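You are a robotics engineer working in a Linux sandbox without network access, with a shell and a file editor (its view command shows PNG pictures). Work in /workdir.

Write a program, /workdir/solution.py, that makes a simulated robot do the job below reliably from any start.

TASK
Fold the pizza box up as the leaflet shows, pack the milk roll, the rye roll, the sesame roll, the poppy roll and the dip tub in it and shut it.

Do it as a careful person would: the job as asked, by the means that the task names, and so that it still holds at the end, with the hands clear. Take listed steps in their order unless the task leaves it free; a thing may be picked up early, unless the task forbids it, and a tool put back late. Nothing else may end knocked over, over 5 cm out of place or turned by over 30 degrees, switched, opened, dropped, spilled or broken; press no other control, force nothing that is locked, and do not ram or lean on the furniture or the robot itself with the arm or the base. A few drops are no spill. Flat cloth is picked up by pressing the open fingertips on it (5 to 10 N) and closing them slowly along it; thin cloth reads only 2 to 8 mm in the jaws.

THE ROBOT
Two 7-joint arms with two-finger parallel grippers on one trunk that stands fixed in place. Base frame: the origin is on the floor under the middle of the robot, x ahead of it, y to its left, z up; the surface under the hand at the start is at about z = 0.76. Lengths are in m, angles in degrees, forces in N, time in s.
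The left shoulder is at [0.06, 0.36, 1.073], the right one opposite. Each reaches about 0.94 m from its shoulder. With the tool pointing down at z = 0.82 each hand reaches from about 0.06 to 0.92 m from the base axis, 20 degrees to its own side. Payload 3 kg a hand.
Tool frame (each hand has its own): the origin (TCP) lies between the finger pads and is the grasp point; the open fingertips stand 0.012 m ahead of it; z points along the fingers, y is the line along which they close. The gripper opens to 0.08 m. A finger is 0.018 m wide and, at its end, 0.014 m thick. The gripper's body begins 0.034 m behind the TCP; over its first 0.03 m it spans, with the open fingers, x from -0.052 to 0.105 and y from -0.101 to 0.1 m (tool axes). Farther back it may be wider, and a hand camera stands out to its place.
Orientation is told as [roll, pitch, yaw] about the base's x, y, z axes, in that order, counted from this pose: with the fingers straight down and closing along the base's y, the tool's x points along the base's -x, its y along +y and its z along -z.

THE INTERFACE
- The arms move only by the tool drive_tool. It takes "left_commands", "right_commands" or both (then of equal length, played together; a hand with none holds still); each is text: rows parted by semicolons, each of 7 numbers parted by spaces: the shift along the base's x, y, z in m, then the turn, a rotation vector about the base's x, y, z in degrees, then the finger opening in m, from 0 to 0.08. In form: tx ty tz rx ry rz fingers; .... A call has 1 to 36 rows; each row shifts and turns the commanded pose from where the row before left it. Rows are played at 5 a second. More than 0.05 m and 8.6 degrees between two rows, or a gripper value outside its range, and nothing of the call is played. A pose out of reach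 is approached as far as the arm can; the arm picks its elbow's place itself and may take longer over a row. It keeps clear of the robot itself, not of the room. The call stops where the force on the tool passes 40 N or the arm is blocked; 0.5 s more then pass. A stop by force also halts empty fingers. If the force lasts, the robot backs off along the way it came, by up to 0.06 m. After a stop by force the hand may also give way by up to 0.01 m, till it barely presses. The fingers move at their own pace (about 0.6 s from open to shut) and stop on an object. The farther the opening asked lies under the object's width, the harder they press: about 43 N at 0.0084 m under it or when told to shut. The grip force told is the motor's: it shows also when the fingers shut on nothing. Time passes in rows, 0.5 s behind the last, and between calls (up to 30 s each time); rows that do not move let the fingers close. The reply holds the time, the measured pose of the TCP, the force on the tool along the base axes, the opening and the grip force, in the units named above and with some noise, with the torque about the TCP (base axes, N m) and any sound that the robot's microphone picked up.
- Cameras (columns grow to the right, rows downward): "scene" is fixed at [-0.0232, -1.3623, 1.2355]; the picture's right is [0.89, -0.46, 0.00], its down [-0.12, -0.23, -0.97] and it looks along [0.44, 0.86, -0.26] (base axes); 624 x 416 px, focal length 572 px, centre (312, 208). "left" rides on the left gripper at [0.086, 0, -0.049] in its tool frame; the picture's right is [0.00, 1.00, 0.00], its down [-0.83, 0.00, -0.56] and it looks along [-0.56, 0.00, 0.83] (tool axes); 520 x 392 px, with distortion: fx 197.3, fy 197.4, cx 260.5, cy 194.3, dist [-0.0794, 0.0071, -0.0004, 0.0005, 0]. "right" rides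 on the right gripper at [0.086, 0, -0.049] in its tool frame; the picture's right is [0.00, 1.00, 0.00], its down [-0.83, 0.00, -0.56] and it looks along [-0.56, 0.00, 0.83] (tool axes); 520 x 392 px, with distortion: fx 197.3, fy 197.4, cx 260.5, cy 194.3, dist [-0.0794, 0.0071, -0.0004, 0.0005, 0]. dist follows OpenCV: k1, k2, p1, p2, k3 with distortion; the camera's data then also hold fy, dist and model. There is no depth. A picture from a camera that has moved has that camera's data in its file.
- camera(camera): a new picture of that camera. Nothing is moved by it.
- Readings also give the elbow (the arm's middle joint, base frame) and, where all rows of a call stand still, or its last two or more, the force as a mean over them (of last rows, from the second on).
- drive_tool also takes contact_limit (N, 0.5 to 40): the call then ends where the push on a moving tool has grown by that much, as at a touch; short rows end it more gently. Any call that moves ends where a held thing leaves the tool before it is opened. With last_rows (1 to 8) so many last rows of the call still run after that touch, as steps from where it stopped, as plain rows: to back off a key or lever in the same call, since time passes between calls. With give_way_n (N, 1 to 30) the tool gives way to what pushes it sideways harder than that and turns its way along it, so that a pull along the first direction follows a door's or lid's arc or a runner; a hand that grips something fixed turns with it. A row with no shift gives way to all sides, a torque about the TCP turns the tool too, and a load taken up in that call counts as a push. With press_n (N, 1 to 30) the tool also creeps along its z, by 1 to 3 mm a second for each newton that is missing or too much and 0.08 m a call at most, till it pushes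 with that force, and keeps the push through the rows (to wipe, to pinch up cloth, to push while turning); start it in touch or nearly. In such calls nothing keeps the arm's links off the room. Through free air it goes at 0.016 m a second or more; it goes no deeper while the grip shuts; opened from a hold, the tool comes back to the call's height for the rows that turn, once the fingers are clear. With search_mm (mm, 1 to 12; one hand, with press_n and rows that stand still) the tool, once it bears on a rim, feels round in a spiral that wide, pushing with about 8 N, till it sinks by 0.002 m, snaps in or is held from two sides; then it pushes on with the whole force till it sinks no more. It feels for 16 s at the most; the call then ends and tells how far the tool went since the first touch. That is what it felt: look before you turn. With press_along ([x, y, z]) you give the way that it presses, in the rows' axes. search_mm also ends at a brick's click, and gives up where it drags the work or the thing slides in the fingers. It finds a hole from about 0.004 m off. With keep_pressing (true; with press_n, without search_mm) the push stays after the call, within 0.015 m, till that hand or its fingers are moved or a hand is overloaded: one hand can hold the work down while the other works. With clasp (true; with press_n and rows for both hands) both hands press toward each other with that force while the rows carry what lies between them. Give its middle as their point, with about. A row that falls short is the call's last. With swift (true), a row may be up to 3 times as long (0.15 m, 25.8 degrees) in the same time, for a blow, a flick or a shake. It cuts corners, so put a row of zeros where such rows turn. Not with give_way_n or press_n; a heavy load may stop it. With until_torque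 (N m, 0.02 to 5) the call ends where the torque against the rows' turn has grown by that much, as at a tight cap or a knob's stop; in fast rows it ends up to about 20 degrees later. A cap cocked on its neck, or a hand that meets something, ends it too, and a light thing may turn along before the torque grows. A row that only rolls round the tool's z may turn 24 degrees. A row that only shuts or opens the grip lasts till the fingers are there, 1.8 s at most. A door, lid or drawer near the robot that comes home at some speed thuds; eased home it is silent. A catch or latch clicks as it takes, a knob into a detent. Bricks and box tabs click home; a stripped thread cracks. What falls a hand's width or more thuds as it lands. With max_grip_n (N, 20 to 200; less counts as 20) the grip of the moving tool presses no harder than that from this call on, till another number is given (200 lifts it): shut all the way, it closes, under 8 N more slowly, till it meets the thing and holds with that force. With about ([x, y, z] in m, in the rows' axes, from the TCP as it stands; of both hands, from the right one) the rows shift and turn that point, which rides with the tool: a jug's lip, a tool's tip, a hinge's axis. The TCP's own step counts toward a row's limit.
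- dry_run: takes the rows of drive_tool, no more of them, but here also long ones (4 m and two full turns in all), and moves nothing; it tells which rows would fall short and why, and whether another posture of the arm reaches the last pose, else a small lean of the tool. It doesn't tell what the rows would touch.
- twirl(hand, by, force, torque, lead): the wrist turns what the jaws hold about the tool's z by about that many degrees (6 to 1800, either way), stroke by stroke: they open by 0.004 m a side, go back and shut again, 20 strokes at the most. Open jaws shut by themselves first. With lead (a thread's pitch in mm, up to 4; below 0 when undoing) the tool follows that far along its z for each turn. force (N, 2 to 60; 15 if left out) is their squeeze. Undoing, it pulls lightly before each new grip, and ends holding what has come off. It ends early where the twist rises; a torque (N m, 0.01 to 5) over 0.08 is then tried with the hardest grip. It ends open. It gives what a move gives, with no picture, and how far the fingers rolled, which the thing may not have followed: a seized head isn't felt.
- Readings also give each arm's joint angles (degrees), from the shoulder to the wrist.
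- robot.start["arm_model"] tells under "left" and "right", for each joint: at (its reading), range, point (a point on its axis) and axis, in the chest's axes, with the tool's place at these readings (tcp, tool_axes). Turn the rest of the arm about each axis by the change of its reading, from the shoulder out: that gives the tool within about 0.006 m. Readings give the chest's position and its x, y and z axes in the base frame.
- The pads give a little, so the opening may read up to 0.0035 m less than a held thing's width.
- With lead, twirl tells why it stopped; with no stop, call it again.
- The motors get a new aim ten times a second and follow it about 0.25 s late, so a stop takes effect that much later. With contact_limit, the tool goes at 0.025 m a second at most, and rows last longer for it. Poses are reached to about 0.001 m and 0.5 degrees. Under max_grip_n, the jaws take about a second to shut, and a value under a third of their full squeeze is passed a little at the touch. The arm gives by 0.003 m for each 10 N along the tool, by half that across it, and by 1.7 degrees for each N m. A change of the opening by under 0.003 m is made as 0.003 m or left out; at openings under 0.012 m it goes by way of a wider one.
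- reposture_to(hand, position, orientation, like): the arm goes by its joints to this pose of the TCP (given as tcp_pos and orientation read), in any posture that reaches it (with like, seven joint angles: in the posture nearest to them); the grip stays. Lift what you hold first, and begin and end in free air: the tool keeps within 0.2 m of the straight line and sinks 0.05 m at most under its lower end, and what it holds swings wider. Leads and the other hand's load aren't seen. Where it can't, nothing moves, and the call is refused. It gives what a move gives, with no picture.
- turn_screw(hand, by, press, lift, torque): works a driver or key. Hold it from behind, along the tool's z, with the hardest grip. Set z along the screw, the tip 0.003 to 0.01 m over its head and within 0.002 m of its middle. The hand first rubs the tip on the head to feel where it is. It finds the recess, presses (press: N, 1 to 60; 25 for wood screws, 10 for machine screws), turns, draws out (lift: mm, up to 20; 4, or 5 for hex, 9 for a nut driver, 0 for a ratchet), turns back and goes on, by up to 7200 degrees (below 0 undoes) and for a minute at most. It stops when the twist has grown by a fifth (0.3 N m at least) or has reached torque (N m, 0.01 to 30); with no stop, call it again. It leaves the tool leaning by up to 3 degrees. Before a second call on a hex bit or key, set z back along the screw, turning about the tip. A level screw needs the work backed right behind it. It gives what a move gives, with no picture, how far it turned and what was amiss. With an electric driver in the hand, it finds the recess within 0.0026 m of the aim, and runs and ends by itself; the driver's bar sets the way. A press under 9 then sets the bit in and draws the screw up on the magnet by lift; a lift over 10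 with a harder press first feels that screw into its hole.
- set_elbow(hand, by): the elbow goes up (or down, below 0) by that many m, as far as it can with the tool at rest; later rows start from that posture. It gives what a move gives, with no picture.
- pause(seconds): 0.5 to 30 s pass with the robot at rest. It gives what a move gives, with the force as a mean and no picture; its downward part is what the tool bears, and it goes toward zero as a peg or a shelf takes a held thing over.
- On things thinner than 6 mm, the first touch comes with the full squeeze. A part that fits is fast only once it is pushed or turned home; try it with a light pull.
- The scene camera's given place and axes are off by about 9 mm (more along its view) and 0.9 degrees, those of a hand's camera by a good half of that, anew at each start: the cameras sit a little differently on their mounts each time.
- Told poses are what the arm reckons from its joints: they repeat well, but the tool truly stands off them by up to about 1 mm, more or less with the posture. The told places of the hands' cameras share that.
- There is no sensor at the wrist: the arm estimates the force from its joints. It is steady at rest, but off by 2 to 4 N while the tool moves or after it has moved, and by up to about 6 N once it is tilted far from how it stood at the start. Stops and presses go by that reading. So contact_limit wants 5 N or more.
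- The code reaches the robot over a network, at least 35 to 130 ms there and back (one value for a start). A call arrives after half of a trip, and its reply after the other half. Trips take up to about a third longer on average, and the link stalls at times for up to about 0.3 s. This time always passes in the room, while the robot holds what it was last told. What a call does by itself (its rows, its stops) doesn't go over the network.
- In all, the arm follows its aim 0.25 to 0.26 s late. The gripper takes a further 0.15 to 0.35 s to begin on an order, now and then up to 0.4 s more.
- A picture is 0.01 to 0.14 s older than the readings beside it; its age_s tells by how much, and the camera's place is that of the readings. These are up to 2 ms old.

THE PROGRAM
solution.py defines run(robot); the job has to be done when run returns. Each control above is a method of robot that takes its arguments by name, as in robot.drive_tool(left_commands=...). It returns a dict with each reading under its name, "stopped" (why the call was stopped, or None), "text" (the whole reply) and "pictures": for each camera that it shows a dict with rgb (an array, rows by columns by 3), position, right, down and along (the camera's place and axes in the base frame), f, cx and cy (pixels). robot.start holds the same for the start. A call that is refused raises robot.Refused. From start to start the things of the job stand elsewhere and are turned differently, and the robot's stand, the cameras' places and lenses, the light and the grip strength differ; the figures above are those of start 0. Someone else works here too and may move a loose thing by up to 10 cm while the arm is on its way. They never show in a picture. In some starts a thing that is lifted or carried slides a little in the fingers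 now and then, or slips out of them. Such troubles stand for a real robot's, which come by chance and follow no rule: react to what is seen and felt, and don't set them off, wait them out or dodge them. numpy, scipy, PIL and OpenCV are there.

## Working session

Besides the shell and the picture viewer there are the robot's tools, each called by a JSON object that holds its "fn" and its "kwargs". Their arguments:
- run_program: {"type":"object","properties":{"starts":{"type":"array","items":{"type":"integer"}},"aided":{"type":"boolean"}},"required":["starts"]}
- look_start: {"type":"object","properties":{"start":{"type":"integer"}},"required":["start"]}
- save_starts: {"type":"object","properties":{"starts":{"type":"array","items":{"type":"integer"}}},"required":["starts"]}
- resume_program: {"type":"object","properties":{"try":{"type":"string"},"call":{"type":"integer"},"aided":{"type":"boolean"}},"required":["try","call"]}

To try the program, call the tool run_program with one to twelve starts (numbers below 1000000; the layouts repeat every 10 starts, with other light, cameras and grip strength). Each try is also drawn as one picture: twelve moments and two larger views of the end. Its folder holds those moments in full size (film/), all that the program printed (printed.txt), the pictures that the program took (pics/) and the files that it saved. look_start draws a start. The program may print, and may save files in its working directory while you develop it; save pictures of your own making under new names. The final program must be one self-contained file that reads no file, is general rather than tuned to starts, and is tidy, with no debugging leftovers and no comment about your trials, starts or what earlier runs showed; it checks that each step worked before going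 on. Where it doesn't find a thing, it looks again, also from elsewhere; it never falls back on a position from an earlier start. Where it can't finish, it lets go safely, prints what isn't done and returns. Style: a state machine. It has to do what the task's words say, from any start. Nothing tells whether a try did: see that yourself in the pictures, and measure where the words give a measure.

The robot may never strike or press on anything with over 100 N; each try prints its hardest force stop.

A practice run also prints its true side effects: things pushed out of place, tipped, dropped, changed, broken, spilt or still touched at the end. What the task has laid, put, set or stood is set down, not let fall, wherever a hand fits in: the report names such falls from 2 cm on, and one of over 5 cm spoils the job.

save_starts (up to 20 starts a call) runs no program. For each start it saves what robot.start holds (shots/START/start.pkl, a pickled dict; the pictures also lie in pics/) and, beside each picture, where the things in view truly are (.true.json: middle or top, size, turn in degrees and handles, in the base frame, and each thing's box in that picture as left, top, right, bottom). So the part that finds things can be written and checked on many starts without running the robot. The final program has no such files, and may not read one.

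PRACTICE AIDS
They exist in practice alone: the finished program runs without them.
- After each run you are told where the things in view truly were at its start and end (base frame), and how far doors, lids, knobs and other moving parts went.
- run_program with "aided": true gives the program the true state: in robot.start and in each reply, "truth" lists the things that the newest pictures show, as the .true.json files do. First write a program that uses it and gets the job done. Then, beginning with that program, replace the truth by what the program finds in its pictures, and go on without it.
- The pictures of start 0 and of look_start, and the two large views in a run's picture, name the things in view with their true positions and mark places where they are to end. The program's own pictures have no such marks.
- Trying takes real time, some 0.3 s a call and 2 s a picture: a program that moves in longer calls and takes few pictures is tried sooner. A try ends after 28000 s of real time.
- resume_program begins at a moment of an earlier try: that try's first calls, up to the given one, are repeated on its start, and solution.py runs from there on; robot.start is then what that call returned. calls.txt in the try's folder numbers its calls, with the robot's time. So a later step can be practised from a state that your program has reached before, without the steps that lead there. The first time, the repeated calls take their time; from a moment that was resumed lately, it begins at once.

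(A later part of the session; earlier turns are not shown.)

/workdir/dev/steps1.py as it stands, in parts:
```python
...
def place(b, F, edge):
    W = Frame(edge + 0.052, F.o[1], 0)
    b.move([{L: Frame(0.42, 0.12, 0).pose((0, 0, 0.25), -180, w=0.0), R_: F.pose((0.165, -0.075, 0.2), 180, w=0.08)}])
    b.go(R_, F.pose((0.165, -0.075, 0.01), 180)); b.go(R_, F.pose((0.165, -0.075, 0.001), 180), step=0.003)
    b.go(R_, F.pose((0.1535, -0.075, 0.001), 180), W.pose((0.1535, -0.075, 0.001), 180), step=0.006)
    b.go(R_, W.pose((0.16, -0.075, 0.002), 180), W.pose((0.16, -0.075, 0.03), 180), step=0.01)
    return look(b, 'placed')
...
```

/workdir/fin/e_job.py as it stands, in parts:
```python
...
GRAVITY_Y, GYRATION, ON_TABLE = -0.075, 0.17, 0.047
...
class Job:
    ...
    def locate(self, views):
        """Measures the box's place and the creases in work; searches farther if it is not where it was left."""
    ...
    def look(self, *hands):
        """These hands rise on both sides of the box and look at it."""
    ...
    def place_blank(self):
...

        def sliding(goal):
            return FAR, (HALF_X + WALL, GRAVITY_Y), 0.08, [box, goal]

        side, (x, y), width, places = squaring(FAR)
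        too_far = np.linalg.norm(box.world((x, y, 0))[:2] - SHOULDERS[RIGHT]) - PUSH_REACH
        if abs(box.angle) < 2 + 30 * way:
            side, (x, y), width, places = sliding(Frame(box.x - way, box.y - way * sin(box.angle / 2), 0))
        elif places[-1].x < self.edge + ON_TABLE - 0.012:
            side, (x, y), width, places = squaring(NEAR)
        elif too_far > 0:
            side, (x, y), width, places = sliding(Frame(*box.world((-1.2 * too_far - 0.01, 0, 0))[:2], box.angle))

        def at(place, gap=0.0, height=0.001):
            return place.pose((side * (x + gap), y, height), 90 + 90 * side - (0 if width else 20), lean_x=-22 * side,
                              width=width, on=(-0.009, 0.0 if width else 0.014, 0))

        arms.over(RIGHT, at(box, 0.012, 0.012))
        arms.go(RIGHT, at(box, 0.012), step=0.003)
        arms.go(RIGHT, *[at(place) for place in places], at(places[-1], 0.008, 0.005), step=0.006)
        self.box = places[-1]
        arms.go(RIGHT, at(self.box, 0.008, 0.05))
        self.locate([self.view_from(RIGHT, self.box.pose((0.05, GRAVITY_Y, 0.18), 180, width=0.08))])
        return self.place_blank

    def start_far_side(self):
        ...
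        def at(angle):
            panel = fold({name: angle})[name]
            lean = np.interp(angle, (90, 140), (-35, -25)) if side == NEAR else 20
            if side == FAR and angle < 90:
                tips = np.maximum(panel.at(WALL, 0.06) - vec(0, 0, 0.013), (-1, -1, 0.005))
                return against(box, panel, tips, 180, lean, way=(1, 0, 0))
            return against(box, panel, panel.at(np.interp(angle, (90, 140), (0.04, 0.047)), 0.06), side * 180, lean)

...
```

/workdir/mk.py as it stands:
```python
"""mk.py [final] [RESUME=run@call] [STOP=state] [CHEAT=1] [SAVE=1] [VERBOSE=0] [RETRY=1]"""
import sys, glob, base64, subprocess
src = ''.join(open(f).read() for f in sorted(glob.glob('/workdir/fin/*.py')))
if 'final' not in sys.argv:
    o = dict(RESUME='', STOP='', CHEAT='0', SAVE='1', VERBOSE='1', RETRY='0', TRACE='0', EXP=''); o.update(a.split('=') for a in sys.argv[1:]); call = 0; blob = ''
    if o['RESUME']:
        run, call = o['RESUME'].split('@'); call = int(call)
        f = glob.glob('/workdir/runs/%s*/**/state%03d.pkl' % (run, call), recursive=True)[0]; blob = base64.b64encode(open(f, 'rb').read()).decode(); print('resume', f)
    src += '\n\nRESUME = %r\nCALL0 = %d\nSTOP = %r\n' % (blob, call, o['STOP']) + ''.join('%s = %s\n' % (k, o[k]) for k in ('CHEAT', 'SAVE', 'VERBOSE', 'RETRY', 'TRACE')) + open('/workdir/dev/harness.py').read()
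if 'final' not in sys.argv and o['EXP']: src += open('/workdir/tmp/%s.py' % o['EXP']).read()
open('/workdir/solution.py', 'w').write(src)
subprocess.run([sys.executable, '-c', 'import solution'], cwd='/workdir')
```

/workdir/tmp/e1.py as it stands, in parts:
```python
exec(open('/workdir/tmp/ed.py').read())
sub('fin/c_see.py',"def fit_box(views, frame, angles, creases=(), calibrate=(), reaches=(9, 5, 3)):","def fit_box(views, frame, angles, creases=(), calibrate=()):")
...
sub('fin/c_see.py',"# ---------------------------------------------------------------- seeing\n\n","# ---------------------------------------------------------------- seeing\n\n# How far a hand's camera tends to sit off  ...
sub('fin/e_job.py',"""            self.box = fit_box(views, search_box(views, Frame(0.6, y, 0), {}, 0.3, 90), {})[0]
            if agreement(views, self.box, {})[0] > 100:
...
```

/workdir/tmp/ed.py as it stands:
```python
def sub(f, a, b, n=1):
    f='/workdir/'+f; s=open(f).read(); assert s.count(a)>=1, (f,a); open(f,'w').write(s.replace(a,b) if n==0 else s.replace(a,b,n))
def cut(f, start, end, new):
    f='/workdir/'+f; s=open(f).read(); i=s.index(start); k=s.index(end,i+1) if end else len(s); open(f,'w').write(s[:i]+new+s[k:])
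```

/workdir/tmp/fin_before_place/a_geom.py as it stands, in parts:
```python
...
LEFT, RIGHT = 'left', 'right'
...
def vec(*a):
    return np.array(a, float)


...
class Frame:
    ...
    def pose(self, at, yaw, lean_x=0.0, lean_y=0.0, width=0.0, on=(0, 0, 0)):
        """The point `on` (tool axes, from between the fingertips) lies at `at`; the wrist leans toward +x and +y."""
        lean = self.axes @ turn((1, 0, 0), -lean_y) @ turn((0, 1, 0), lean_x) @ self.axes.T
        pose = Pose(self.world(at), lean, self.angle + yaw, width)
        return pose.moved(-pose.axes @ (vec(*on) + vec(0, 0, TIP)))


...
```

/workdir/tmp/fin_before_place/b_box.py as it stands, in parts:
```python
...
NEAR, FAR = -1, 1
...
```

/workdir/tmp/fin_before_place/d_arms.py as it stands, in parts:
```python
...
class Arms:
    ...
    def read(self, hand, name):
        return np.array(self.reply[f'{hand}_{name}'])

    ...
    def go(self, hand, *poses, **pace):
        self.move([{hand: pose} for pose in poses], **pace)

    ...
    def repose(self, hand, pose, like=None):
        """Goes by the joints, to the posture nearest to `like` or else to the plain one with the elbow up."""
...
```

```bash
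cd /workdir && for s in 1046 1042 1044 1041; do echo == $s; grep -v see runs/093_start$s/log.txt | cut -c1-170; done
```

```text
== 1046
@0 survey
   look 14 (0.552 -0.187 -29.7) err -0.3 -1.1 0.2 972/1066 | 
@14 survey_goods
@17 place_blank
   look 24 (0.580 -0.197 -13.2) err -0.7 0.9 -0.1 129/131 | 
@24 place_blank
   look 30 (0.544 -0.188 -5.2) err -1.2 -0.5 0.0 246/250 | 
@30 place_blank
   look 36 (0.397 -0.184 1.1) err -1.1 -0.7 -0.0 136/137 | 
@36 place_blank
@36 start_far_side
== 1042
@0 survey
   look 14 (0.549 -0.220 23.1) err 0.1 0.4 0.3 1125/1138 | 
@14 survey_goods
@17 place_blank
   look 23 (0.648 -0.206 4.1) err -0.6 0.2 -0.1 185/186 | 
@23 place_blank
   ! 26 right hand out of reach, approached as far as the arm can: row 20 (row 20: joint 3, 7 at its end (1 is at the shoulder); short by 0.008 m and 1.0 degrees)
place_blank: out of reach
   look 31 (0.551 -0.211 3.9) err -0.7 -0.2 -0.2 168/169 | 
@31 place_blank
   look 37 (0.395 -0.217 1.1) err 0.0 -0.5 0.1 134/137 | 
@37 place_blank
@37 start_far_side
== 1044
@0 survey
   look 14 (0.563 -0.320 15.8) err -1.2 -0.2 -0.2 1093/1104 | 
@14 survey_goods
@17 place_blank
   look 23 (0.630 -0.316 2.8) err -1.3 -0.8 -0.2 154/156 | 
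@23 place_blank
   ! 24 right hand out of reach, approached as far as the arm can: row 8 (row 8: joint 1, 3, 7 at its end (1 is at the shoulder); short by 0.022 m and 1.0 degrees)
place_blank: out of reach
   look 29 (0.630 -0.316 2.9) err -1.2 -0.8 -0.2 148/148 | 
@29 place_blank
   look 35 (0.447 -0.322 1.7) err -1.7 -0.7 -0.2 135/138 | 
@35 place_blank
@35 start_far_side
== 1041
@0 survey
   look 14 (0.627 -0.153 -14.7) err 0.0 0.2 0.2 1052/1065 | 
@14 survey_goods
@17 place_blank
   look 23 (0.655 -0.153 -2.1) err -0.6 -0.2 -0.1 133/136 | 
@23 place_blank
   look 30 (0.447 -0.151 0.8) err -0.4 -0.0 -0.3 137/138 | 
@30 place_blank
@30 start_far_side
```

```bash
cd /workdir && python - <<'E'
exec(open('/workdir/tmp/ed.py').read())
sub('fin/e_job.py',"""        arms.go(RIGHT, at(self.box, 0.008, 0.05))
        self.locate(""","""        arms.go(RIGHT, at(self.box, 0.008, 0.05))
        if side == NEAR:
            self.look(RIGHT)
        self.locate(""")
E
python mk.py EXP=x14 STOP=start_far_side VERBOSE=0 RETRY=1
```

```text
(no output)
```

{"fn": "run_program", "kwargs": {"starts": [1046,1042], "aided": true}}

```text
start 1046: the program ran to its end; ended at 167 s after 86 calls; force stops 0; side effects: none; picture: runs/094_start1046/film.png
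truly, at the start (base frame, m): pizza box middle [0.552, -0.187, 0.761], turned 150.0 degrees; milk roll middle [0.435, 0.242, 0.782], turned -88.0 degrees; pizza box inside top [0.551, -0.189, 0.763], turned 150.0 degrees; rye roll middle [0.439, 0.158, 0.781], turned -63.0 degrees; sesame roll middle [0.521, 0.246, 0.781], turned -38.0 degrees; poppy roll middle [0.525, 0.162, 0.781], turned -13.0 degrees; dip tub middle [0.625, 0.14, 0.773], turned -90.0 degrees; pizza box leaflet middle [0.78, 0.26, 0.893], turned -75.0 degrees; pizza box back wall middle [0.491, -0.295, 0.761], turned to -0.0 degrees (shut 90.0, open 0.0); pizza box right side middle [0.449, -0.129, 0.761], turned to 0.0 degrees (shut 90.0, open 0.0); pizza box right back ear middle [0.389, -0.236, 0.761], turned to 0.0 degrees (shut 90.0, open 0.0); pizza box left side middle [0.655, -0.246, 0.761], turned to 0.0 degrees (shut 90.0, open 0.0); pizza box left back ear middle [0.595, -0.352, 0.761], turned to 0.0 degrees (shut 90.0, open 0.0); bread board middle [0.48, 0.202, 0.764], turned -88.0 degrees; pizza box front wall middle [0.613, -0.08, 0.761], turned to -0.0 degrees (shut 90.0, open 0.0); pizza box lid middle [0.433, -0.397, 0.761], turned to 0.0 degrees (shut 90.0, open 0.0)
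truly, at the end (base frame, m): pizza box middle [0.483, -0.152, 0.762], turned 152.0 degrees; milk roll middle [0.435, 0.242, 0.782], turned -88.0 degrees; pizza box inside top [0.482, -0.153, 0.763], turned 152.0 degrees; rye roll middle [0.439, 0.158, 0.781], turned -63.0 degrees; sesame roll middle [0.521, 0.246, 0.781], turned -38.0 degrees; poppy roll middle [0.525, 0.162, 0.781], turned -13.0 degrees; dip tub middle [0.625, 0.14, 0.773], turned -90.0 degrees; pizza box right lid wing middle [0.273, -0.318, 0.761], turned to 0.0 degrees (shut 90.0, open 0.0); pizza box lid middle [0.371, -0.365, 0.762], turned to 0.0 degrees (shut 90.0, open 0.0); pizza box right back ear middle [0.321, -0.205, 0.762], turned to 0.0 degrees (shut 90.0, open 0.0); pizza box lid flap middle [0.318, -0.466, 0.761], turned to 0.0 degrees (shut 90.0, open 0.0); pizza box back wall middle [0.426, -0.261, 0.762], turned to -0.0 degrees (shut 90.0, open 0.0); pizza box left lid wing middle [0.464, -0.419, 0.762], turned to 0.0 degrees (shut 90.0, open 0.0); pizza box left back ear middle [0.53, -0.315, 0.762], turned to -0.0 degrees (shut 90.0, open 0.0); pizza box right side middle [0.378, -0.097, 0.762], turned to 0.0 degrees (shut 90.0, open 0.0); bread board middle [0.48, 0.202, 0.764], turned -88.0 degrees
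truly, parts that move: pizza box back wall turns from 90 (shut) to 0 (open) degrees: -0 at the start, -0 to -0 on the way, -0 at the end; pizza box right side turns from 90 (shut) to 0 (open) degrees: 0 at the start, 0 to 0 on the way, 0 at the end; pizza box right back ear turns from 90 (shut) to 0 (open) degrees: 0 at the start, 0 to 0 on the way, 0 at the end; pizza box left side turns from 90 (shut) to 0 (open) degrees: 0 at the start, -0.1 to 0 on the way, -0.1 at the end; pizza box left back ear turns from 90 (shut) to 0 (open) degrees: 0 at the start, 0 to 0 on the way, -0 at the end; pizza box front wall turns from 90 (shut) to 0 (open) degrees: -0 at the start, -0 to -0 on the way, -0 at the end; pizza box lid turns from 90 (shut) to 0 (open) degrees: 0 at the start, 0 to 0 on the way, 0 at the end; pizza box right front ear turns from 90 (shut) to 0 (open) degrees: -0 at the start, -0 to -0 on the way, -0 at the end
   ! 24 right hand out of reach, approached as far as the arm can: row 24 (row 24: the arm would meet the robot's body; short by 0.01 m and 7.0 degrees)
place_blank: out of reach
   ! 30 right hand out of reach, approached as far as the arm can: row 17 (row 17: the arm would meet the robot's body; short by 0.013 m and 7.0 degrees)
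place_blank: out of reach
   ! 36 right hand out of reach, approached as far as the arm can: row 17 (row 17: the arm would meet the robot's body; short by 0.006 m and 3.0 degrees)
place_blank: out of reach
   ! 42 right hand out of reach, approached as far as the arm can: row 17 (row 17: the arm would meet the robot's body; short by 0.005 m and 2.0 degrees)
place_blank: out of reach
   ! 48 right hand out of reach, approached as far as the arm can: row 17 (row 17: the arm would meet the robot's body; short by 0.013 m and 7.0 degrees)
place_blank: out of reach
   ! 54 right hand out of reach, approached as far as the arm can: row 17 (row 17: the arm would meet the robot's body; short by 0.004 m and 2.0 degrees)
place_blank: out of reach
   ! 60 right hand out of reach, approached as far as the arm can: row 16 (row 16: the arm would meet the robot's body; short by 0.003 m and 2.0 degrees)
place_blank: out of reach
   ! 66 right hand out of reach, approached as far as the arm can: row 17 (row 17: the arm would meet the robot's body; short by 0.005 m and 2.0 degrees)
place_blank: out of reach
   ! 72 right hand out of reach, approached as far as the arm can: row 17 (row 17: the arm would meet the robot's body; short by 0.004 m and 2.0 degrees)
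place_blank: out of reach
   ! 78 right hand out of reach, approached as far as the arm can: row 17 (row 17: the arm would meet the robot's body; short by 0.012 m and 7.0 degrees)
place_blank: out of reach
   ! 84 right hand out of reach, approached as far as the arm can: row 17 (row 17: the arm would meet the robot's body; short by 0.012 m and 7.0 degrees)
place_blank: out of reach
Not done: folding the box, packing the milk roll, packing the rye roll, packing the sesame roll, packing the poppy roll, packing the dip tub, shutting the box

start 1042: the program ran to its end; ended at 60 s after 35 calls; force stops 0; side effects: none; picture: runs/094_start1042/film.png
truly, at the start (base frame, m): pizza box middle [0.549, -0.22, 0.761], turned -157.0 degrees; milk roll middle [0.437, 0.172, 0.782], turned -90.0 degrees; pizza box inside top [0.55, -0.221, 0.763], turned -157.0 degrees; rye roll middle [0.437, 0.088, 0.781], turned -65.0 degrees; sesame roll middle [0.523, 0.172, 0.781], turned -40.0 degrees; poppy roll middle [0.523, 0.088, 0.781], turned -15.0 degrees; dip tub middle [0.62, 0.086, 0.773], turned -82.0 degrees; pizza box leaflet middle [0.78, 0.21, 0.893], turned -75.0 degrees; pizza box front wall middle [0.501, -0.107, 0.761], turned to -0.0 degrees (shut 90.0, open 0.0); pizza box right side middle [0.441, -0.266, 0.761], turned to 0.0 degrees (shut 90.0, open 0.0); pizza box wall top middle [0.489, -0.079, 0.761], turned to -0.0 degrees (shut 90.0, open 0.0); pizza box right front ear middle [0.392, -0.154, 0.761], turned to -0.0 degrees (shut 90.0, open 0.0); pizza box inner wall middle [0.477, -0.052, 0.761], turned to -0.0 degrees (shut 90.0, open 0.0); pizza box left side middle [0.658, -0.173, 0.761], turned to 0.0 degrees (shut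 90.0, open 0.0); pizza box left front ear middle [0.609, -0.061, 0.761], turned to -0.0 degrees (shut 90.0, open 0.0); pizza box back wall middle [0.598, -0.333, 0.761], turned to -0.0 degrees (shut 90.0, open 0.0)
truly, at the end (base frame, m): pizza box middle [0.397, -0.258, 0.762], turned -179.0 degrees; milk roll middle [0.437, 0.172, 0.782], turned -90.0 degrees; pizza box inside top [0.397, -0.26, 0.763], turned -179.0 degrees; rye roll middle [0.437, 0.088, 0.781], turned -65.0 degrees; sesame roll middle [0.523, 0.172, 0.781], turned -40.0 degrees; poppy roll middle [0.523, 0.088, 0.781], turned -15.0 degrees; dip tub middle [0.62, 0.086, 0.773], turned -82.0 degrees; pizza box back wall middle [0.4, -0.381, 0.762], turned to -0.0 degrees (shut 90.0, open 0.0); pizza box left back ear middle [0.518, -0.378, 0.762], turned to 0.0 degrees (shut 90.0, open 0.0); pizza box left side middle [0.515, -0.255, 0.762], turned to -0.1 degrees (shut 90.0, open 0.0); pizza box right back ear middle [0.282, -0.383, 0.762], turned to 0.0 degrees (shut 90.0, open 0.0); pizza box lid middle [0.402, -0.499, 0.762], turned to 0.0 degrees (shut 90.0, open 0.0); pizza box left lid wing middle [0.51, -0.5, 0.762], turned to -0.0 degrees (shut 90.0, open 0.0); pizza box right side middle [0.279, -0.26, 0.761], turned to 0.0 degrees (shut 90.0, open 0.0); pizza box front wall middle [0.394, -0.135, 0.762], turned to 0.0 degrees (shut 90.0, open 0.0); pizza box left front ear middle [0.512, -0.133, 0.762], turned to 0.0 degrees (shut 90.0, open 0.0)
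truly, parts that move: pizza box front wall turns from 90 (shut) to 0 (open) degrees: -0 at the start, -0 to -0 on the way, 0 at the end; pizza box right side turns from 90 (shut) to 0 (open) degrees: 0 at the start, 0 to 0 on the way, 0 at the end; pizza box wall top turns from 90 (shut) to 0 (open) degrees: -0 at the start, -0 to -0 on the way, -0 at the end; pizza box right front ear turns from 90 (shut) to 0 (open) degrees: -0 at the start, -0 to -0 on the way, -0 at the end; pizza box inner wall turns from 90 (shut) to 0 (open) degrees: -0 at the start, -0 to -0 on the way, -0 at the end; pizza box left side turns from 90 (shut) to 0 (open) degrees: 0 at the start, -0.1 to 0 on the way, -0.1 at the end; pizza box left front ear turns from 90 (shut) to 0 (open) degrees: -0 at the start, -0 to -0 on the way, 0 at the end; pizza box back wall turns from 90 (shut) to 0 (open) degrees: -0 at the start, -0 to -0 on the way, -0 at the end
```

```bash
cd /workdir && for s in 1046 1042; do echo == $s; grep -v see runs/094_start$s/log.txt | cut -c1-170; done
```

```text
== 1046
@0 survey
   look 14 (0.552 -0.187 -29.7) err -0.5 -1.1 0.2 973/1068 | 
@14 survey_goods
@17 place_blank
   look 23 (0.483 -0.152 -27.8) err -0.4 -0.2 0.0 156/157 | 
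@23 place_blank
   ! 24 right hand out of reach, approached as far as the arm can: row 24 (row 24: the arm would meet the robot's body; short by 0.01 m and 7.0 degrees)
place_blank: out of reach
   look 29 (0.483 -0.152 -27.8) err 0.0 -0.2 -0.1 110/110 | 
@29 place_blank
   ! 30 right hand out of reach, approached as far as the arm can: row 17 (row 17: the arm would meet the robot's body; short by 0.013 m and 7.0 degrees)
place_blank: out of reach
   look 35 (0.483 -0.152 -27.8) err -0.2 -0.2 -0.1 112/112 | 
@35 place_blank
   ! 36 right hand out of reach, approached as far as the arm can: row 17 (row 17: the arm would meet the robot's body; short by 0.006 m and 3.0 degrees)
place_blank: out of reach
   look 41 (0.483 -0.152 -27.8) err -0.4 -0.2 -0.1 110/110 | 
@41 place_blank
   ! 42 right hand out of reach, approached as far as the arm can: row 17 (row 17: the arm would meet the robot's body; short by 0.005 m and 2.0 degrees)
place_blank: out of reach
   look 47 (0.483 -0.152 -27.8) err -0.3 -0.2 -0.1 110/110 | 
@47 place_blank
   ! 48 right hand out of reach, approached as far as the arm can: row 17 (row 17: the arm would meet the robot's body; short by 0.013 m and 7.0 degrees)
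place_blank: out of reach
   look 53 (0.483 -0.152 -27.8) err -0.1 -0.1 -0.1 111/111 | 
@53 place_blank
   ! 54 right hand out of reach, approached as far as the arm can: row 17 (row 17: the arm would meet the robot's body; short by 0.004 m and 2.0 degrees)
place_blank: out of reach
   look 59 (0.483 -0.152 -27.8) err -0.3 -0.4 -0.1 111/111 | 
@59 place_blank
   ! 60 right hand out of reach, approached as far as the arm can: row 16 (row 16: the arm would meet the robot's body; short by 0.003 m and 2.0 degrees)
place_blank: out of reach
   look 65 (0.483 -0.152 -27.8) err -0.2 -0.3 -0.1 111/111 | 
@65 place_blank
   ! 66 right hand out of reach, approached as far as the arm can: row 17 (row 17: the arm would meet the robot's body; short by 0.005 m and 2.0 degrees)
place_blank: out of reach
   look 71 (0.483 -0.152 -27.8) err 0.0 -0.3 -0.1 110/110 | 
@71 place_blank
   ! 72 right hand out of reach, approached as far as the arm can: row 17 (row 17: the arm would meet the robot's body; short by 0.004 m and 2.0 degrees)
place_blank: out of reach
   look 77 (0.483 -0.152 -27.8) err 0.0 -0.1 -0.1 110/110 | 
@77 place_blank
   ! 78 right hand out of reach, approached as far as the arm can: row 17 (row 17: the arm would meet the robot's body; short by 0.012 m and 7.0 degrees)
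place_blank: out of reach
   look 83 (0.483 -0.152 -27.8) err 0.0 -0.2 -0.1 110/110 | 
@83 place_blank
   ! 84 right hand out of reach, approached as far as the arm can: row 17 (row 17: the arm would meet the robot's body; short by 0.012 m and 7.0 degrees)
place_blank: out of reach
Not done: folding the box, packing the milk roll, packing the rye roll, packing the sesame roll, packing the poppy roll, packing the dip tub, shutting the box
== 1042
@0 survey
   look 14 (0.549 -0.220 23.1) err -0.1 0.6 0.3 1117/1132 | 
@14 survey_goods
@17 place_blank
   look 23 (0.480 -0.253 24.8) err -0.2 -0.8 0.0 203/208 | 
@23 place_blank
   look 29 (0.437 -0.255 2.9) err -0.4 -0.7 -0.0 156/156 | 
@29 place_blank
   look 35 (0.397 -0.258 1.1) err -0.7 -1.0 0.2 135/137 | 
@35 place_blank
@35 start_far_side
```

```bash
cd /workdir && python - <<'E'
exec(open('/workdir/tmp/ed.py').read())
sub('fin/e_job.py',"""            return place.pose((side * (x + gap), y, height), 90 + 90 * side - (0 if width else 20), lean_x=-22 * side,
                              width=width, on=(-0.009, 0.0 if width else 0.014, 0))""","""            yaw, lean = (180, -22) if side == FAR else (0, 4)
            return place.pose((side * (x + gap), y, height), yaw if width else yaw - 20, lean_x=lean, width=width,
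                              on=(-0.009, 0.0 if width else 0.014, 0))""")
sub('fin/e_job.py',"places[-1].x < self.edge + ON_TABLE - 0.012","places[-1].x < self.edge + 0.6 * ON_TABLE")
E
python mk.py EXP=x14 STOP=start_far_side VERBOSE=0 RETRY=1
```

```text
(no output)
```

{"fn": "run_program", "kwargs": {"starts": [1046], "aided": true}}

```text
start 1046: the program ran to its end; ended at 150 s after 86 calls; force stops 0; side effects: none; picture: runs/095_start1046/film.png
truly, at the start (base frame, m): pizza box middle [0.552, -0.187, 0.761], turned 150.0 degrees; milk roll middle [0.435, 0.242, 0.782], turned -88.0 degrees; pizza box inside top [0.551, -0.189, 0.763], turned 150.0 degrees; rye roll middle [0.439, 0.158, 0.781], turned -63.0 degrees; sesame roll middle [0.521, 0.246, 0.781], turned -38.0 degrees; poppy roll middle [0.525, 0.162, 0.781], turned -13.0 degrees; dip tub middle [0.625, 0.14, 0.773], turned -90.0 degrees; pizza box leaflet middle [0.78, 0.26, 0.893], turned -75.0 degrees; pizza box back wall middle [0.491, -0.295, 0.761], turned to -0.0 degrees (shut 90.0, open 0.0); pizza box right side middle [0.449, -0.129, 0.761], turned to 0.0 degrees (shut 90.0, open 0.0); pizza box right back ear middle [0.389, -0.236, 0.761], turned to 0.0 degrees (shut 90.0, open 0.0); pizza box left side middle [0.655, -0.246, 0.761], turned to 0.0 degrees (shut 90.0, open 0.0); pizza box left back ear middle [0.595, -0.352, 0.761], turned to 0.0 degrees (shut 90.0, open 0.0); bread board middle [0.48, 0.202, 0.764], turned -88.0 degrees; pizza box front wall middle [0.613, -0.08, 0.761], turned to -0.0 degrees (shut 90.0, open 0.0); pizza box lid middle [0.433, -0.397, 0.761], turned to 0.0 degrees (shut 90.0, open 0.0)
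truly, at the end (base frame, m): pizza box middle [0.484, -0.152, 0.762], turned 152.0 degrees; milk roll middle [0.435, 0.242, 0.782], turned -88.0 degrees; pizza box inside top [0.483, -0.153, 0.763], turned 152.0 degrees; rye roll middle [0.439, 0.158, 0.781], turned -63.0 degrees; sesame roll middle [0.521, 0.246, 0.781], turned -38.0 degrees; poppy roll middle [0.525, 0.162, 0.781], turned -13.0 degrees; dip tub middle [0.625, 0.14, 0.773], turned -90.0 degrees; pizza box right lid wing middle [0.273, -0.317, 0.761], turned to 0.0 degrees (shut 90.0, open 0.0); pizza box lid middle [0.37, -0.365, 0.762], turned to -0.0 degrees (shut 90.0, open 0.0); pizza box back wall middle [0.426, -0.261, 0.762], turned to -0.0 degrees (shut 90.0, open 0.0); pizza box right back ear middle [0.322, -0.205, 0.762], turned to 0.0 degrees (shut 90.0, open 0.0); pizza box lid flap middle [0.317, -0.465, 0.761], turned to 0.0 degrees (shut 90.0, open 0.0); pizza box left lid wing middle [0.464, -0.419, 0.762], turned to 0.0 degrees (shut 90.0, open 0.0); pizza box left back ear middle [0.53, -0.316, 0.762], turned to -0.0 degrees (shut 90.0, open 0.0); pizza box right side middle [0.38, -0.096, 0.761], turned to 0.0 degrees (shut 90.0, open 0.0); pizza box left side middle [0.588, -0.208, 0.762], turned to -0.1 degrees (shut 90.0, open 0.0)
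truly, parts that move: pizza box back wall turns from 90 (shut) to 0 (open) degrees: -0 at the start, -0 to -0 on the way, -0 at the end; pizza box right side turns from 90 (shut) to 0 (open) degrees: 0 at the start, 0 to 0 on the way, 0 at the end; pizza box right back ear turns from 90 (shut) to 0 (open) degrees: 0 at the start, 0 to 0 on the way, 0 at the end; pizza box left side turns from 90 (shut) to 0 (open) degrees: 0 at the start, -0.1 to 0 on the way, -0.1 at the end; pizza box left back ear turns from 90 (shut) to 0 (open) degrees: 0 at the start, 0 to 0 on the way, -0 at the end; pizza box front wall turns from 90 (shut) to 0 (open) degrees: -0 at the start, -0 to -0 on the way, 0 at the end; pizza box lid turns from 90 (shut) to 0 (open) degrees: 0 at the start, 0 to 0 on the way, -0 at the end; pizza box right front ear turns from 90 (shut) to 0 (open) degrees: -0 at the start, -0 to -0 on the way, -0 at the end
   ! 24 right hand out of reach, approached as far as the arm can: row 18 (row 18: the arm would meet the robot's body; short by 0.009 m and 6.0 degrees)
place_blank: out of reach
   ! 30 right hand out of reach, approached as far as the arm can: row 12 (row 12: the arm would meet the robot's body; short by 0.009 m and 5.0 degrees)
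place_blank: out of reach
   ! 36 right hand out of reach, approached as far as the arm can: row 12 (row 12: the arm would meet the robot's body; short by 0.009 m and 5.0 degrees)
place_blank: out of reach
   ! 42 right hand out of reach, approached as far as the arm can: row 12 (row 12: the arm would meet the robot's body; short by 0.008 m and 4.0 degrees)
place_blank: out of reach
   ! 48 right hand out of reach, approached as far as the arm can: row 12 (row 12: the arm would meet the robot's body; short by 0.009 m and 5.0 degrees)
place_blank: out of reach
   ! 54 right hand out of reach, approached as far as the arm can: row 12 (row 12: the arm would meet the robot's body; short by 0.01 m and 5.0 degrees)
place_blank: out of reach
   ! 60 right hand out of reach, approached as far as the arm can: row 12 (row 12: the arm would meet the robot's body; short by 0.009 m and 5.0 degrees)
place_blank: out of reach
   ! 66 right hand out of reach, approached as far as the arm can: row 12 (row 12: the arm would meet the robot's body; short by 0.009 m and 5.0 degrees)
place_blank: out of reach
   ! 72 right hand out of reach, approached as far as the arm can: row 12 (row 12: the arm would meet the robot's body; short by 0.009 m and 5.0 degrees)
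place_blank: out of reach
   ! 78 right hand out of reach, approached as far as the arm can: row 12 (row 12: the arm would meet the robot's body; short by 0.009 m and 5.0 degrees)
place_blank: out of reach
   ! 84 right hand out of reach, approached as far as the arm can: row 12 (row 12: the arm would meet the robot's body; short by 0.009 m and 5.0 degrees)
place_blank: out of reach
Not done: folding the box, packing the milk roll, packing the rye roll, packing the sesame roll, packing the poppy roll, packing the dip tub, shutting the box
```

```bash
cd /workdir && for s in 1046; do echo == $s; grep -v see runs/095_start$s/log.txt | cut -c1-170; done
```

```text
== 1046
@0 survey
   look 14 (0.552 -0.187 -29.7) err -0.4 -1.1 0.1 978/1070 | 
@14 survey_goods
@17 place_blank
   look 23 (0.484 -0.152 -28.0) err -0.6 0.4 -0.1 157/158 | 
@23 place_blank
   ! 24 right hand out of reach, approached as far as the arm can: row 18 (row 18: the arm would meet the robot's body; short by 0.009 m and 6.0 degrees)
place_blank: out of reach
   look 29 (0.484 -0.152 -28.1) err 0.1 0.3 -0.3 112/112 | 
@29 place_blank
   ! 30 right hand out of reach, approached as far as the arm can: row 12 (row 12: the arm would meet the robot's body; short by 0.009 m and 5.0 degrees)
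place_blank: out of reach
   look 35 (0.484 -0.152 -28.1) err -0.0 0.2 -0.3 112/112 | 
@35 place_blank
   ! 36 right hand out of reach, approached as far as the arm can: row 12 (row 12: the arm would meet the robot's body; short by 0.009 m and 5.0 degrees)
place_blank: out of reach
   look 41 (0.484 -0.152 -28.1) err -0.2 0.4 -0.3 112/112 | 
@41 place_blank
   ! 42 right hand out of reach, approached as far as the arm can: row 12 (row 12: the arm would meet the robot's body; short by 0.008 m and 4.0 degrees)
place_blank: out of reach
   look 47 (0.484 -0.152 -28.1) err 0.0 0.2 -0.3 112/112 | 
@47 place_blank
   ! 48 right hand out of reach, approached as far as the arm can: row 12 (row 12: the arm would meet the robot's body; short by 0.009 m and 5.0 degrees)
place_blank: out of reach
   look 53 (0.484 -0.152 -28.1) err -0.3 0.1 -0.3 112/112 | 
@53 place_blank
   ! 54 right hand out of reach, approached as far as the arm can: row 12 (row 12: the arm would meet the robot's body; short by 0.01 m and 5.0 degrees)
place_blank: out of reach
   look 59 (0.484 -0.152 -28.1) err 0.0 -0.1 -0.3 111/111 | 
@59 place_blank
   ! 60 right hand out of reach, approached as far as the arm can: row 12 (row 12: the arm would meet the robot's body; short by 0.009 m and 5.0 degrees)
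place_blank: out of reach
   look 65 (0.484 -0.152 -28.1) err 0.1 0.1 -0.3 112/112 | 
@65 place_blank
   ! 66 right hand out of reach, approached as far as the arm can: row 12 (row 12: the arm would meet the robot's body; short by 0.009 m and 5.0 degrees)
place_blank: out of reach
   look 71 (0.484 -0.152 -28.1) err 0.0 0.0 -0.3 113/113 | 
@71 place_blank
   ! 72 right hand out of reach, approached as far as the arm can: row 12 (row 12: the arm would meet the robot's body; short by 0.009 m and 5.0 degrees)
place_blank: out of reach
   look 77 (0.484 -0.152 -28.1) err 0.1 0.2 -0.3 112/112 | 
@77 place_blank
   ! 78 right hand out of reach, approached as far as the arm can: row 12 (row 12: the arm would meet the robot's body; short by 0.009 m and 5.0 degrees)
place_blank: out of reach
   look 83 (0.484 -0.152 -28.1) err -0.2 0.0 -0.3 111/111 | 
@83 place_blank
   ! 84 right hand out of reach, approached as far as the arm can: row 12 (row 12: the arm would meet the robot's body; short by 0.009 m and 5.0 degrees)
place_blank: out of reach
Not done: folding the box, packing the milk roll, packing the rye roll, packing the sesame roll, packing the poppy roll, packing the dip tub, shutting the box
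```

```bash
cd /workdir && python - <<'E'
exec(open('/workdir/tmp/ed.py').read())
sub('fin/e_job.py',"""            yaw, lean = (180, -22) if side == FAR else (0, 4)
            return place.pose((side * (x + gap), y, height), yaw if width else yaw - 20, lean_x=lean, width=width,
                              on=(-0.009, 0.0 if width else 0.014, 0))""","""            return place.pose((side * (x + gap), y, height), 180 if width else 160, lean_x=-22 if side == FAR else 4,
                              width=width, on=side * vec(-0.009, 0.0 if width else 0.014, 0))""")
sub('fin/e_job.py',"""        if side == NEAR:
            self.look(RIGHT)
        self.locate(""","""        self.locate(""")
E
python mk.py EXP=x14 STOP=start_far_side VERBOSE=0 RETRY=1
```

```text
(no output)
```

{"fn": "run_program", "kwargs": {"starts": [1046], "aided": true}}

```text
start 1046: the program ran to its end; ended at 128 s after 86 calls; force stops 0; side effects: none; picture: runs/096_start1046/film.png
truly, at the start (base frame, m): pizza box middle [0.552, -0.187, 0.761], turned 150.0 degrees; milk roll middle [0.435, 0.242, 0.782], turned -88.0 degrees; pizza box inside top [0.551, -0.189, 0.763], turned 150.0 degrees; rye roll middle [0.439, 0.158, 0.781], turned -63.0 degrees; sesame roll middle [0.521, 0.246, 0.781], turned -38.0 degrees; poppy roll middle [0.525, 0.162, 0.781], turned -13.0 degrees; dip tub middle [0.625, 0.14, 0.773], turned -90.0 degrees; pizza box leaflet middle [0.78, 0.26, 0.893], turned -75.0 degrees; pizza box back wall middle [0.491, -0.295, 0.761], turned to -0.0 degrees (shut 90.0, open 0.0); pizza box right side middle [0.449, -0.129, 0.761], turned to 0.0 degrees (shut 90.0, open 0.0); pizza box right back ear middle [0.389, -0.236, 0.761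], turned to 0.0 degrees (shut 90.0, open 0.0); pizza box left side middle [0.655, -0.246, 0.761], turned to 0.0 degrees (shut 90.0, open 0.0); pizza box left back ear middle [0.595, -0.352, 0.761], turned to 0.0 degrees (shut 90.0, open 0.0); bread board middle [0.48, 0.202, 0.764], turned -88.0 degrees; pizza box front wall middle [0.613, -0.08, 0.761], turned to -0.0 degrees (shut 90.0, open 0.0); pizza box lid middle [0.433, -0.397, 0.761], turned to 0.0 degrees (shut 90.0, open 0.0)
truly, at the end (base frame, m): pizza box middle [0.483, -0.152, 0.762], turned 152.0 degrees; milk roll middle [0.435, 0.242, 0.782], turned -88.0 degrees; pizza box inside top [0.482, -0.154, 0.763], turned 152.0 degrees; rye roll middle [0.439, 0.158, 0.781], turned -63.0 degrees; sesame roll middle [0.521, 0.246, 0.781], turned -38.0 degrees; poppy roll middle [0.525, 0.162, 0.781], turned -13.0 degrees; dip tub middle [0.625, 0.14, 0.773], turned -90.0 degrees; pizza box right lid wing middle [0.273, -0.319, 0.761], turned to 0.0 degrees (shut 90.0, open 0.0); pizza box lid middle [0.37, -0.366, 0.762], turned to 0.0 degrees (shut 90.0, open 0.0); pizza box back wall middle [0.425, -0.261, 0.762], turned to -0.0 degrees (shut 90.0, open 0.0); pizza box right back ear middle [0.321, -0.206, 0.762], turned to 0.0 degrees (shut 90.0, open 0.0); pizza box lid flap middle [0.318, -0.466, 0.761], turned to 0.0 degrees (shut 90.0, open 0.0); pizza box left lid wing middle [0.464, -0.419, 0.762], turned to 0.0 degrees (shut 90.0, open 0.0); pizza box left back ear middle [0.53, -0.316, 0.762], turned to -0.0 degrees (shut 90.0, open 0.0); pizza box right side middle [0.378, -0.097, 0.762], turned to 0.0 degrees (shut 90.0, open 0.0); bread board middle [0.48, 0.202, 0.764], turned -88.0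 degrees
truly, parts that move: pizza box back wall turns from 90 (shut) to 0 (open) degrees: -0 at the start, -0 to -0 on the way, -0 at the end; pizza box right side turns from 90 (shut) to 0 (open) degrees: 0 at the start, 0 to 0 on the way, 0 at the end; pizza box right back ear turns from 90 (shut) to 0 (open) degrees: 0 at the start, 0 to 0 on the way, 0 at the end; pizza box left side turns from 90 (shut) to 0 (open) degrees: 0 at the start, 0 to 0 on the way, -0 at the end; pizza box left back ear turns from 90 (shut) to 0 (open) degrees: 0 at the start, 0 to 0 on the way, -0 at the end; pizza box front wall turns from 90 (shut) to 0 (open) degrees: -0 at the start, -0 to -0 on the way, 0 at the end; pizza box lid turns from 90 (shut) to 0 (open) degrees: 0 at the start, 0 to 0 on the way, 0 at the end; pizza box right front ear turns from 90 (shut) to 0 (open) degrees: -0 at the start, -0 to -0 on the way, -0 at the end
   ! 24 right hand out of reach, approached as far as the arm can: row 7 (row 7: the arm would meet the robot's body; short by 0.037 m and 2.0 degrees)
place_blank: out of reach
   ! 30 right hand out of reach, approached as far as the arm can: row 6 (row 6: the arm would meet the robot's body; short by 0.038 m and 6.0 degrees)
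place_blank: out of reach
   ! 36 right hand out of reach, approached as far as the arm can: row 6 (row 6: the arm would meet the robot's body; short by 0.038 m and 6.0 degrees)
place_blank: out of reach
   ! 42 right hand out of reach, approached as far as the arm can: row 6 (row 6: the arm would meet the robot's body; short by 0.037 m and 6.0 degrees)
place_blank: out of reach
   ! 48 right hand out of reach, approached as far as the arm can: row 6 (row 6: the arm would meet the robot's body; short by 0.038 m and 6.0 degrees)
place_blank: out of reach
   ! 54 right hand out of reach, approached as far as the arm can: row 6 (row 6: the arm would meet the robot's body; short by 0.038 m and 6.0 degrees)
place_blank: out of reach
   ! 60 right hand out of reach, approached as far as the arm can: row 6 (row 6: the arm would meet the robot's body; short by 0.038 m and 6.0 degrees)
place_blank: out of reach
   ! 66 right hand out of reach, approached as far as the arm can: row 6 (row 6: the arm would meet the robot's body; short by 0.038 m and 6.0 degrees)
place_blank: out of reach
   ! 72 right hand out of reach, approached as far as the arm can: row 6 (row 6: the arm would meet the robot's body; short by 0.038 m and 6.0 degrees)
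place_blank: out of reach
   ! 78 right hand out of reach, approached as far as the arm can: row 6 (row 6: the arm would meet the robot's body; short by 0.038 m and 6.0 degrees)
place_blank: out of reach
   ! 84 right hand out of reach, approached as far as the arm can: row 6 (row 6: the arm would meet the robot's body; short by 0.037 m and 6.0 degrees)
place_blank: out of reach
Not done: folding the box, packing the milk roll, packing the rye roll, packing the sesame roll, packing the poppy roll, packing the dip tub, shutting the box
```

```bash
cd /workdir && for s in 1046; do echo == $s; grep -v see runs/096_start$s/log.txt | cut -c1-170 | head -24; done
```

```text
== 1046
@0 survey
   look 14 (0.552 -0.187 -29.7) err -0.3 -1.1 0.2 972/1066 | 
@14 survey_goods
@17 place_blank
   look 23 (0.483 -0.152 -27.8) err -0.7 0.1 -0.0 158/159 | 
@23 place_blank
   ! 24 right hand out of reach, approached as far as the arm can: row 7 (row 7: the arm would meet the robot's body; short by 0.037 m and 2.0 degrees)
place_blank: out of reach
   look 29 (0.483 -0.152 -27.8) err -0.2 0.1 -0.2 112/112 | 
@29 place_blank
   ! 30 right hand out of reach, approached as far as the arm can: row 6 (row 6: the arm would meet the robot's body; short by 0.038 m and 6.0 degrees)
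place_blank: out of reach
   look 35 (0.483 -0.152 -27.8) err -0.1 -0.0 -0.2 112/112 | 
@35 place_blank
   ! 36 right hand out of reach, approached as far as the arm can: row 6 (row 6: the arm would meet the robot's body; short by 0.038 m and 6.0 degrees)
place_blank: out of reach
   look 41 (0.483 -0.152 -27.8) err -0.3 0.1 -0.2 111/111 | 
@41 place_blank
   ! 42 right hand out of reach, approached as far as the arm can: row 6 (row 6: the arm would meet the robot's body; short by 0.037 m and 6.0 degrees)
place_blank: out of reach
   look 47 (0.483 -0.152 -27.8) err -0.1 0.3 -0.2 110/110 | 
@47 place_blank
   ! 48 right hand out of reach, approached as far as the arm can: row 6 (row 6: the arm would meet the robot's body; short by 0.038 m and 6.0 degrees)
place_blank: out of reach
```

```bash
cd /workdir && python - <<'E'
exec(open('/workdir/tmp/ed.py').read())
sub('fin/e_job.py',"""            return place.pose((side * (x + gap), y, height), 180 if width else 160, lean_x=-22 if side == FAR else 4,
                              width=width, on=side * vec(-0.009, 0.0 if width else 0.014, 0))

""","""            yaw, lean, finger = (180, -22, 0.0) if width else (160, -22, 0.014) if side == FAR else (70, 4, -0.014)
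            return place.pose((side * (x + gap), y, height), yaw, lean_x=lean, width=width, on=(-0.009, finger, 0))

        if side == NEAR:
            arms.repose(RIGHT, at(box, 0.012, 0.15))
""")
sub('fin/e_job.py',"""        arms.go(RIGHT, at(self.box, 0.008, 0.05))
        self.locate(""","""        arms.go(RIGHT, at(self.box, 0.008, 0.05))
        if side == NEAR:
            self.look(RIGHT)
        self.locate(""")
E
python mk.py EXP=x14 STOP=start_far_side VERBOSE=0 RETRY=0
```

```text
(no output)
```

{"fn": "run_program", "kwargs": {"starts": [1046], "aided": true}}

```text
start 1046: the program ran to its end; ended at 87 s after 84 calls; force stops 0; side effects: none; picture: runs/097_start1046/film.png
truly, at the start (base frame, m): pizza box middle [0.552, -0.187, 0.761], turned 150.0 degrees; milk roll middle [0.435, 0.242, 0.782], turned -88.0 degrees; pizza box inside top [0.551, -0.189, 0.763], turned 150.0 degrees; rye roll middle [0.439, 0.158, 0.781], turned -63.0 degrees; sesame roll middle [0.521, 0.246, 0.781], turned -38.0 degrees; poppy roll middle [0.525, 0.162, 0.781], turned -13.0 degrees; dip tub middle [0.625, 0.14, 0.773], turned -90.0 degrees; pizza box leaflet middle [0.78, 0.26, 0.893], turned -75.0 degrees; pizza box back wall middle [0.491, -0.295, 0.761], turned to -0.0 degrees (shut 90.0, open 0.0); pizza box right side middle [0.449, -0.129, 0.761], turned to 0.0 degrees (shut 90.0, open 0.0); pizza box right back ear middle [0.389, -0.236, 0.761], turned to 0.0 degrees (shut 90.0, open 0.0); pizza box left side middle [0.655, -0.246, 0.761], turned to 0.0 degrees (shut 90.0, open 0.0); pizza box left back ear middle [0.595, -0.352, 0.761], turned to 0.0 degrees (shut 90.0, open 0.0); bread board middle [0.48, 0.202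, 0.764], turned -88.0 degrees; pizza box front wall middle [0.613, -0.08, 0.761], turned to -0.0 degrees (shut 90.0, open 0.0); pizza box lid middle [0.433, -0.397, 0.761], turned to 0.0 degrees (shut 90.0, open 0.0)
truly, at the end (base frame, m): pizza box middle [0.484, -0.153, 0.762], turned 152.0 degrees; milk roll middle [0.435, 0.242, 0.782], turned -88.0 degrees; pizza box inside top [0.483, -0.154, 0.763], turned 152.0 degrees; rye roll middle [0.439, 0.158, 0.781], turned -63.0 degrees; sesame roll middle [0.521, 0.246, 0.781], turned -38.0 degrees; poppy roll middle [0.525, 0.162, 0.781], turned -13.0 degrees; dip tub middle [0.625, 0.14, 0.773], turned -90.0 degrees; pizza box left back ear middle [0.531, -0.316, 0.762], turned to -0.0 degrees (shut 90.0, open 0.0); pizza box back wall middle [0.427, -0.262, 0.762], turned to -0.0 degrees (shut 90.0, open 0.0); pizza box left lid wing middle [0.465, -0.419, 0.762], turned to 0.0 degrees (shut 90.0, open 0.0); pizza box lid middle [0.372, -0.366, 0.762], turned to -0.0 degrees (shut 90.0, open 0.0); pizza box left side middle [0.589, -0.208, 0.762], turned to -0.1 degrees (shut 90.0, open 0.0); pizza box right back ear middle [0.323, -0.206, 0.762], turned to 0.0 degrees (shut 90.0, open 0.0); pizza box right lid wing middle [0.274, -0.319, 0.761], turned to -0.0 degrees (shut 90.0, open 0.0); pizza box lid flap middle [0.319, -0.466, 0.761], turned to 0.0 degrees (shut 90.0, open 0.0); pizza box right side middle [0.379, -0.097, 0.762], turned to 0.0 degrees (shut 90.0, open 0.0)
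truly, parts that move: pizza box back wall turns from 90 (shut) to 0 (open) degrees: -0 at the start, -0 to -0 on the way, -0 at the end; pizza box right side turns from 90 (shut) to 0 (open) degrees: 0 at the start, 0 to 0 on the way, 0 at the end; pizza box right back ear turns from 90 (shut) to 0 (open) degrees: 0 at the start, 0 to 0 on the way, 0 at the end; pizza box left side turns from 90 (shut) to 0 (open) degrees: 0 at the start, -0.1 to 0 on the way, -0.1 at the end; pizza box left back ear turns from 90 (shut) to 0 (open) degrees: 0 at the start, 0 to 0 on the way, -0 at the end; pizza box front wall turns from 90 (shut) to 0 (open) degrees: -0 at the start, -0 to -0 on the way, 0 at the end; pizza box lid turns from 90 (shut) to 0 (open) degrees: 0 at the start, 0 to 0 on the way, -0 at the end; pizza box right front ear turns from 90 (shut) to 0 (open) degrees: -0 at the start, -0 to -0 on the way, -0 at the end
-57.0, 63.9, -95.2]]
place_blank: it found no way there; nothing moved
   ! refused 26 place_blank reposture_to right it found no way there; nothing moved [[12.2, -22.4, 8.7, 135.6, 3.6, 66.6, 18.8], [-93.4, 40.6, 96.8, 147.3, -53.8, 53.3, -45.4]]
place_blank: it found no way there; nothing moved
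   ! refused 31 place_blank reposture_to right it found no way there; nothing moved [[12.2, -22.4, 8.7, 135.6, 3.6, 66.6, 18.8], [-93.4, 40.7, 96.9, 147.3, -53.8, 53.4, -45.3]]
place_blank: it found no way there; nothing moved
   ! refused 36 place_blank reposture_to right it found no way there; nothing moved [[12.2, -22.4, 8.7, 135.6, 3.6, 66.6, 18.8], [-93.6, 39.9, 96.9, 147.4, -53.2, 52.8, -45.8]]
place_blank: it found no way there; nothing moved
   ! refused 41 place_blank reposture_to right it found no way there; nothing moved [[12.2, -22.4, 8.7, 135.6, 3.6, 66.6, 18.8], [-93.6, 40.0, 97.0, 147.5, -53.2, 52.9, -45.6]]
place_blank: it found no way there; nothing moved
   ! refused 46 place_blank reposture_to right it found no way there; nothing moved [[12.2, -22.4, 8.7, 135.6, 3.6, 66.6, 18.8], [-93.8, 39.3, 97.0, 147.5, -52.7, 52.3, -46.1]]
place_blank: it found no way there; nothing moved
   ! refused 51 place_blank reposture_to right it found no way there; nothing moved [[12.2, -22.4, 8.7, 135.6, 3.6, 66.6, 18.8], [-93.7, 39.4, 97.1, 147.5, -52.7, 52.5, -46.0]]
place_blank: it found no way there; nothing moved
   ! refused 56 place_blank reposture_to right it found no way there; nothing moved [[12.2, -22.4, 8.7, 135.6, 3.6, 66.6, 18.8], [-93.9, 38.8, 97.1, 147.6, -52.2, 52.0, -46.4]]
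place_blank: it found no way there; nothing moved
   ! refused 61 place_blank reposture_to right it found no way there; nothing moved [[12.2, -22.4, 8.7, 135.6, 3.6, 66.6, 18.8], [-93.8, 39.0, 97.2, 147.5, -52.3, 52.2, -46.3]]
place_blank: it found no way there; nothing moved
   ! refused 66 place_blank reposture_to right it found no way there; nothing moved [[12.2, -22.3, 8.7, 135.6, 3.6, 66.6, 18.8], [-93.8, 38.2, 97.1, 147.6, -51.7, 51.5, -46.6]]
place_blank: it found no way there; nothing moved
   ! refused 71 place_blank reposture_to right it found no way there; nothing moved [[12.2, -22.3, 8.7, 135.6, 3.6, 66.6, 18.8], [-94.0, 38.6, 97.3, 147.6, -51.9, 51.8, -46.6]]
place_blank: it found no way there; nothing moved
Not done: folding the box, packing the milk roll, packing the rye roll, packing the sesame roll, packing the poppy roll, packing the dip tub, shutting the box
```

```bash
cd /workdir && for s in 1046; do echo == $s; grep -v see runs/097_start$s/log.txt | cut -c1-170 | head -24; done
```

```text
== 1046
@0 survey
   look 14 (0.552 -0.187 -29.7) err -0.5 -1.2 0.2 978/1069 | 
@14 survey_goods
@17 place_blank
   look 23 (0.484 -0.153 -27.8) err -0.3 0.2 -0.0 159/160 | 
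@23 place_blank
   ! refused 23 place_blank reposture_to right it found no way there; nothing moved [[12.2, -22.4, 8.7, 135.6, 3.6, 66.6, 18.8], [-80.3, 49.6, 97.8, 140.9, -57.0, 63.9, -
place_blank: it found no way there; nothing moved
   look 26 (0.484 -0.153 -27.8) err -0.0 0.3 -0.2 112/112 | 
@26 place_blank
   ! refused 26 place_blank reposture_to right it found no way there; nothing moved [[12.2, -22.4, 8.7, 135.6, 3.6, 66.6, 18.8], [-93.4, 40.6, 96.8, 147.3, -53.8, 53.3, -
place_blank: it found no way there; nothing moved
   look 31 (0.484 -0.153 -27.8) err 0.2 0.2 -0.2 112/112 | 
@31 place_blank
   ! refused 31 place_blank reposture_to right it found no way there; nothing moved [[12.2, -22.4, 8.7, 135.6, 3.6, 66.6, 18.8], [-93.4, 40.7, 96.9, 147.3, -53.8, 53.4, -
place_blank: it found no way there; nothing moved
   look 36 (0.484 -0.153 -27.8) err -0.2 0.0 -0.2 112/112 | 
@36 place_blank
   ! refused 36 place_blank reposture_to right it found no way there; nothing moved [[12.2, -22.4, 8.7, 135.6, 3.6, 66.6, 18.8], [-93.6, 39.9, 96.9, 147.4, -53.2, 52.8, -
place_blank: it found no way there; nothing moved
   look 41 (0.484 -0.153 -27.8) err -0.3 0.0 -0.2 112/112 | 
@41 place_blank
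   ! refused 41 place_blank reposture_to right it found no way there; nothing moved [[12.2, -22.4, 8.7, 135.6, 3.6, 66.6, 18.8], [-93.6, 40.0, 97.0, 147.5, -53.2, 52.9, -
place_blank: it found no way there; nothing moved
```

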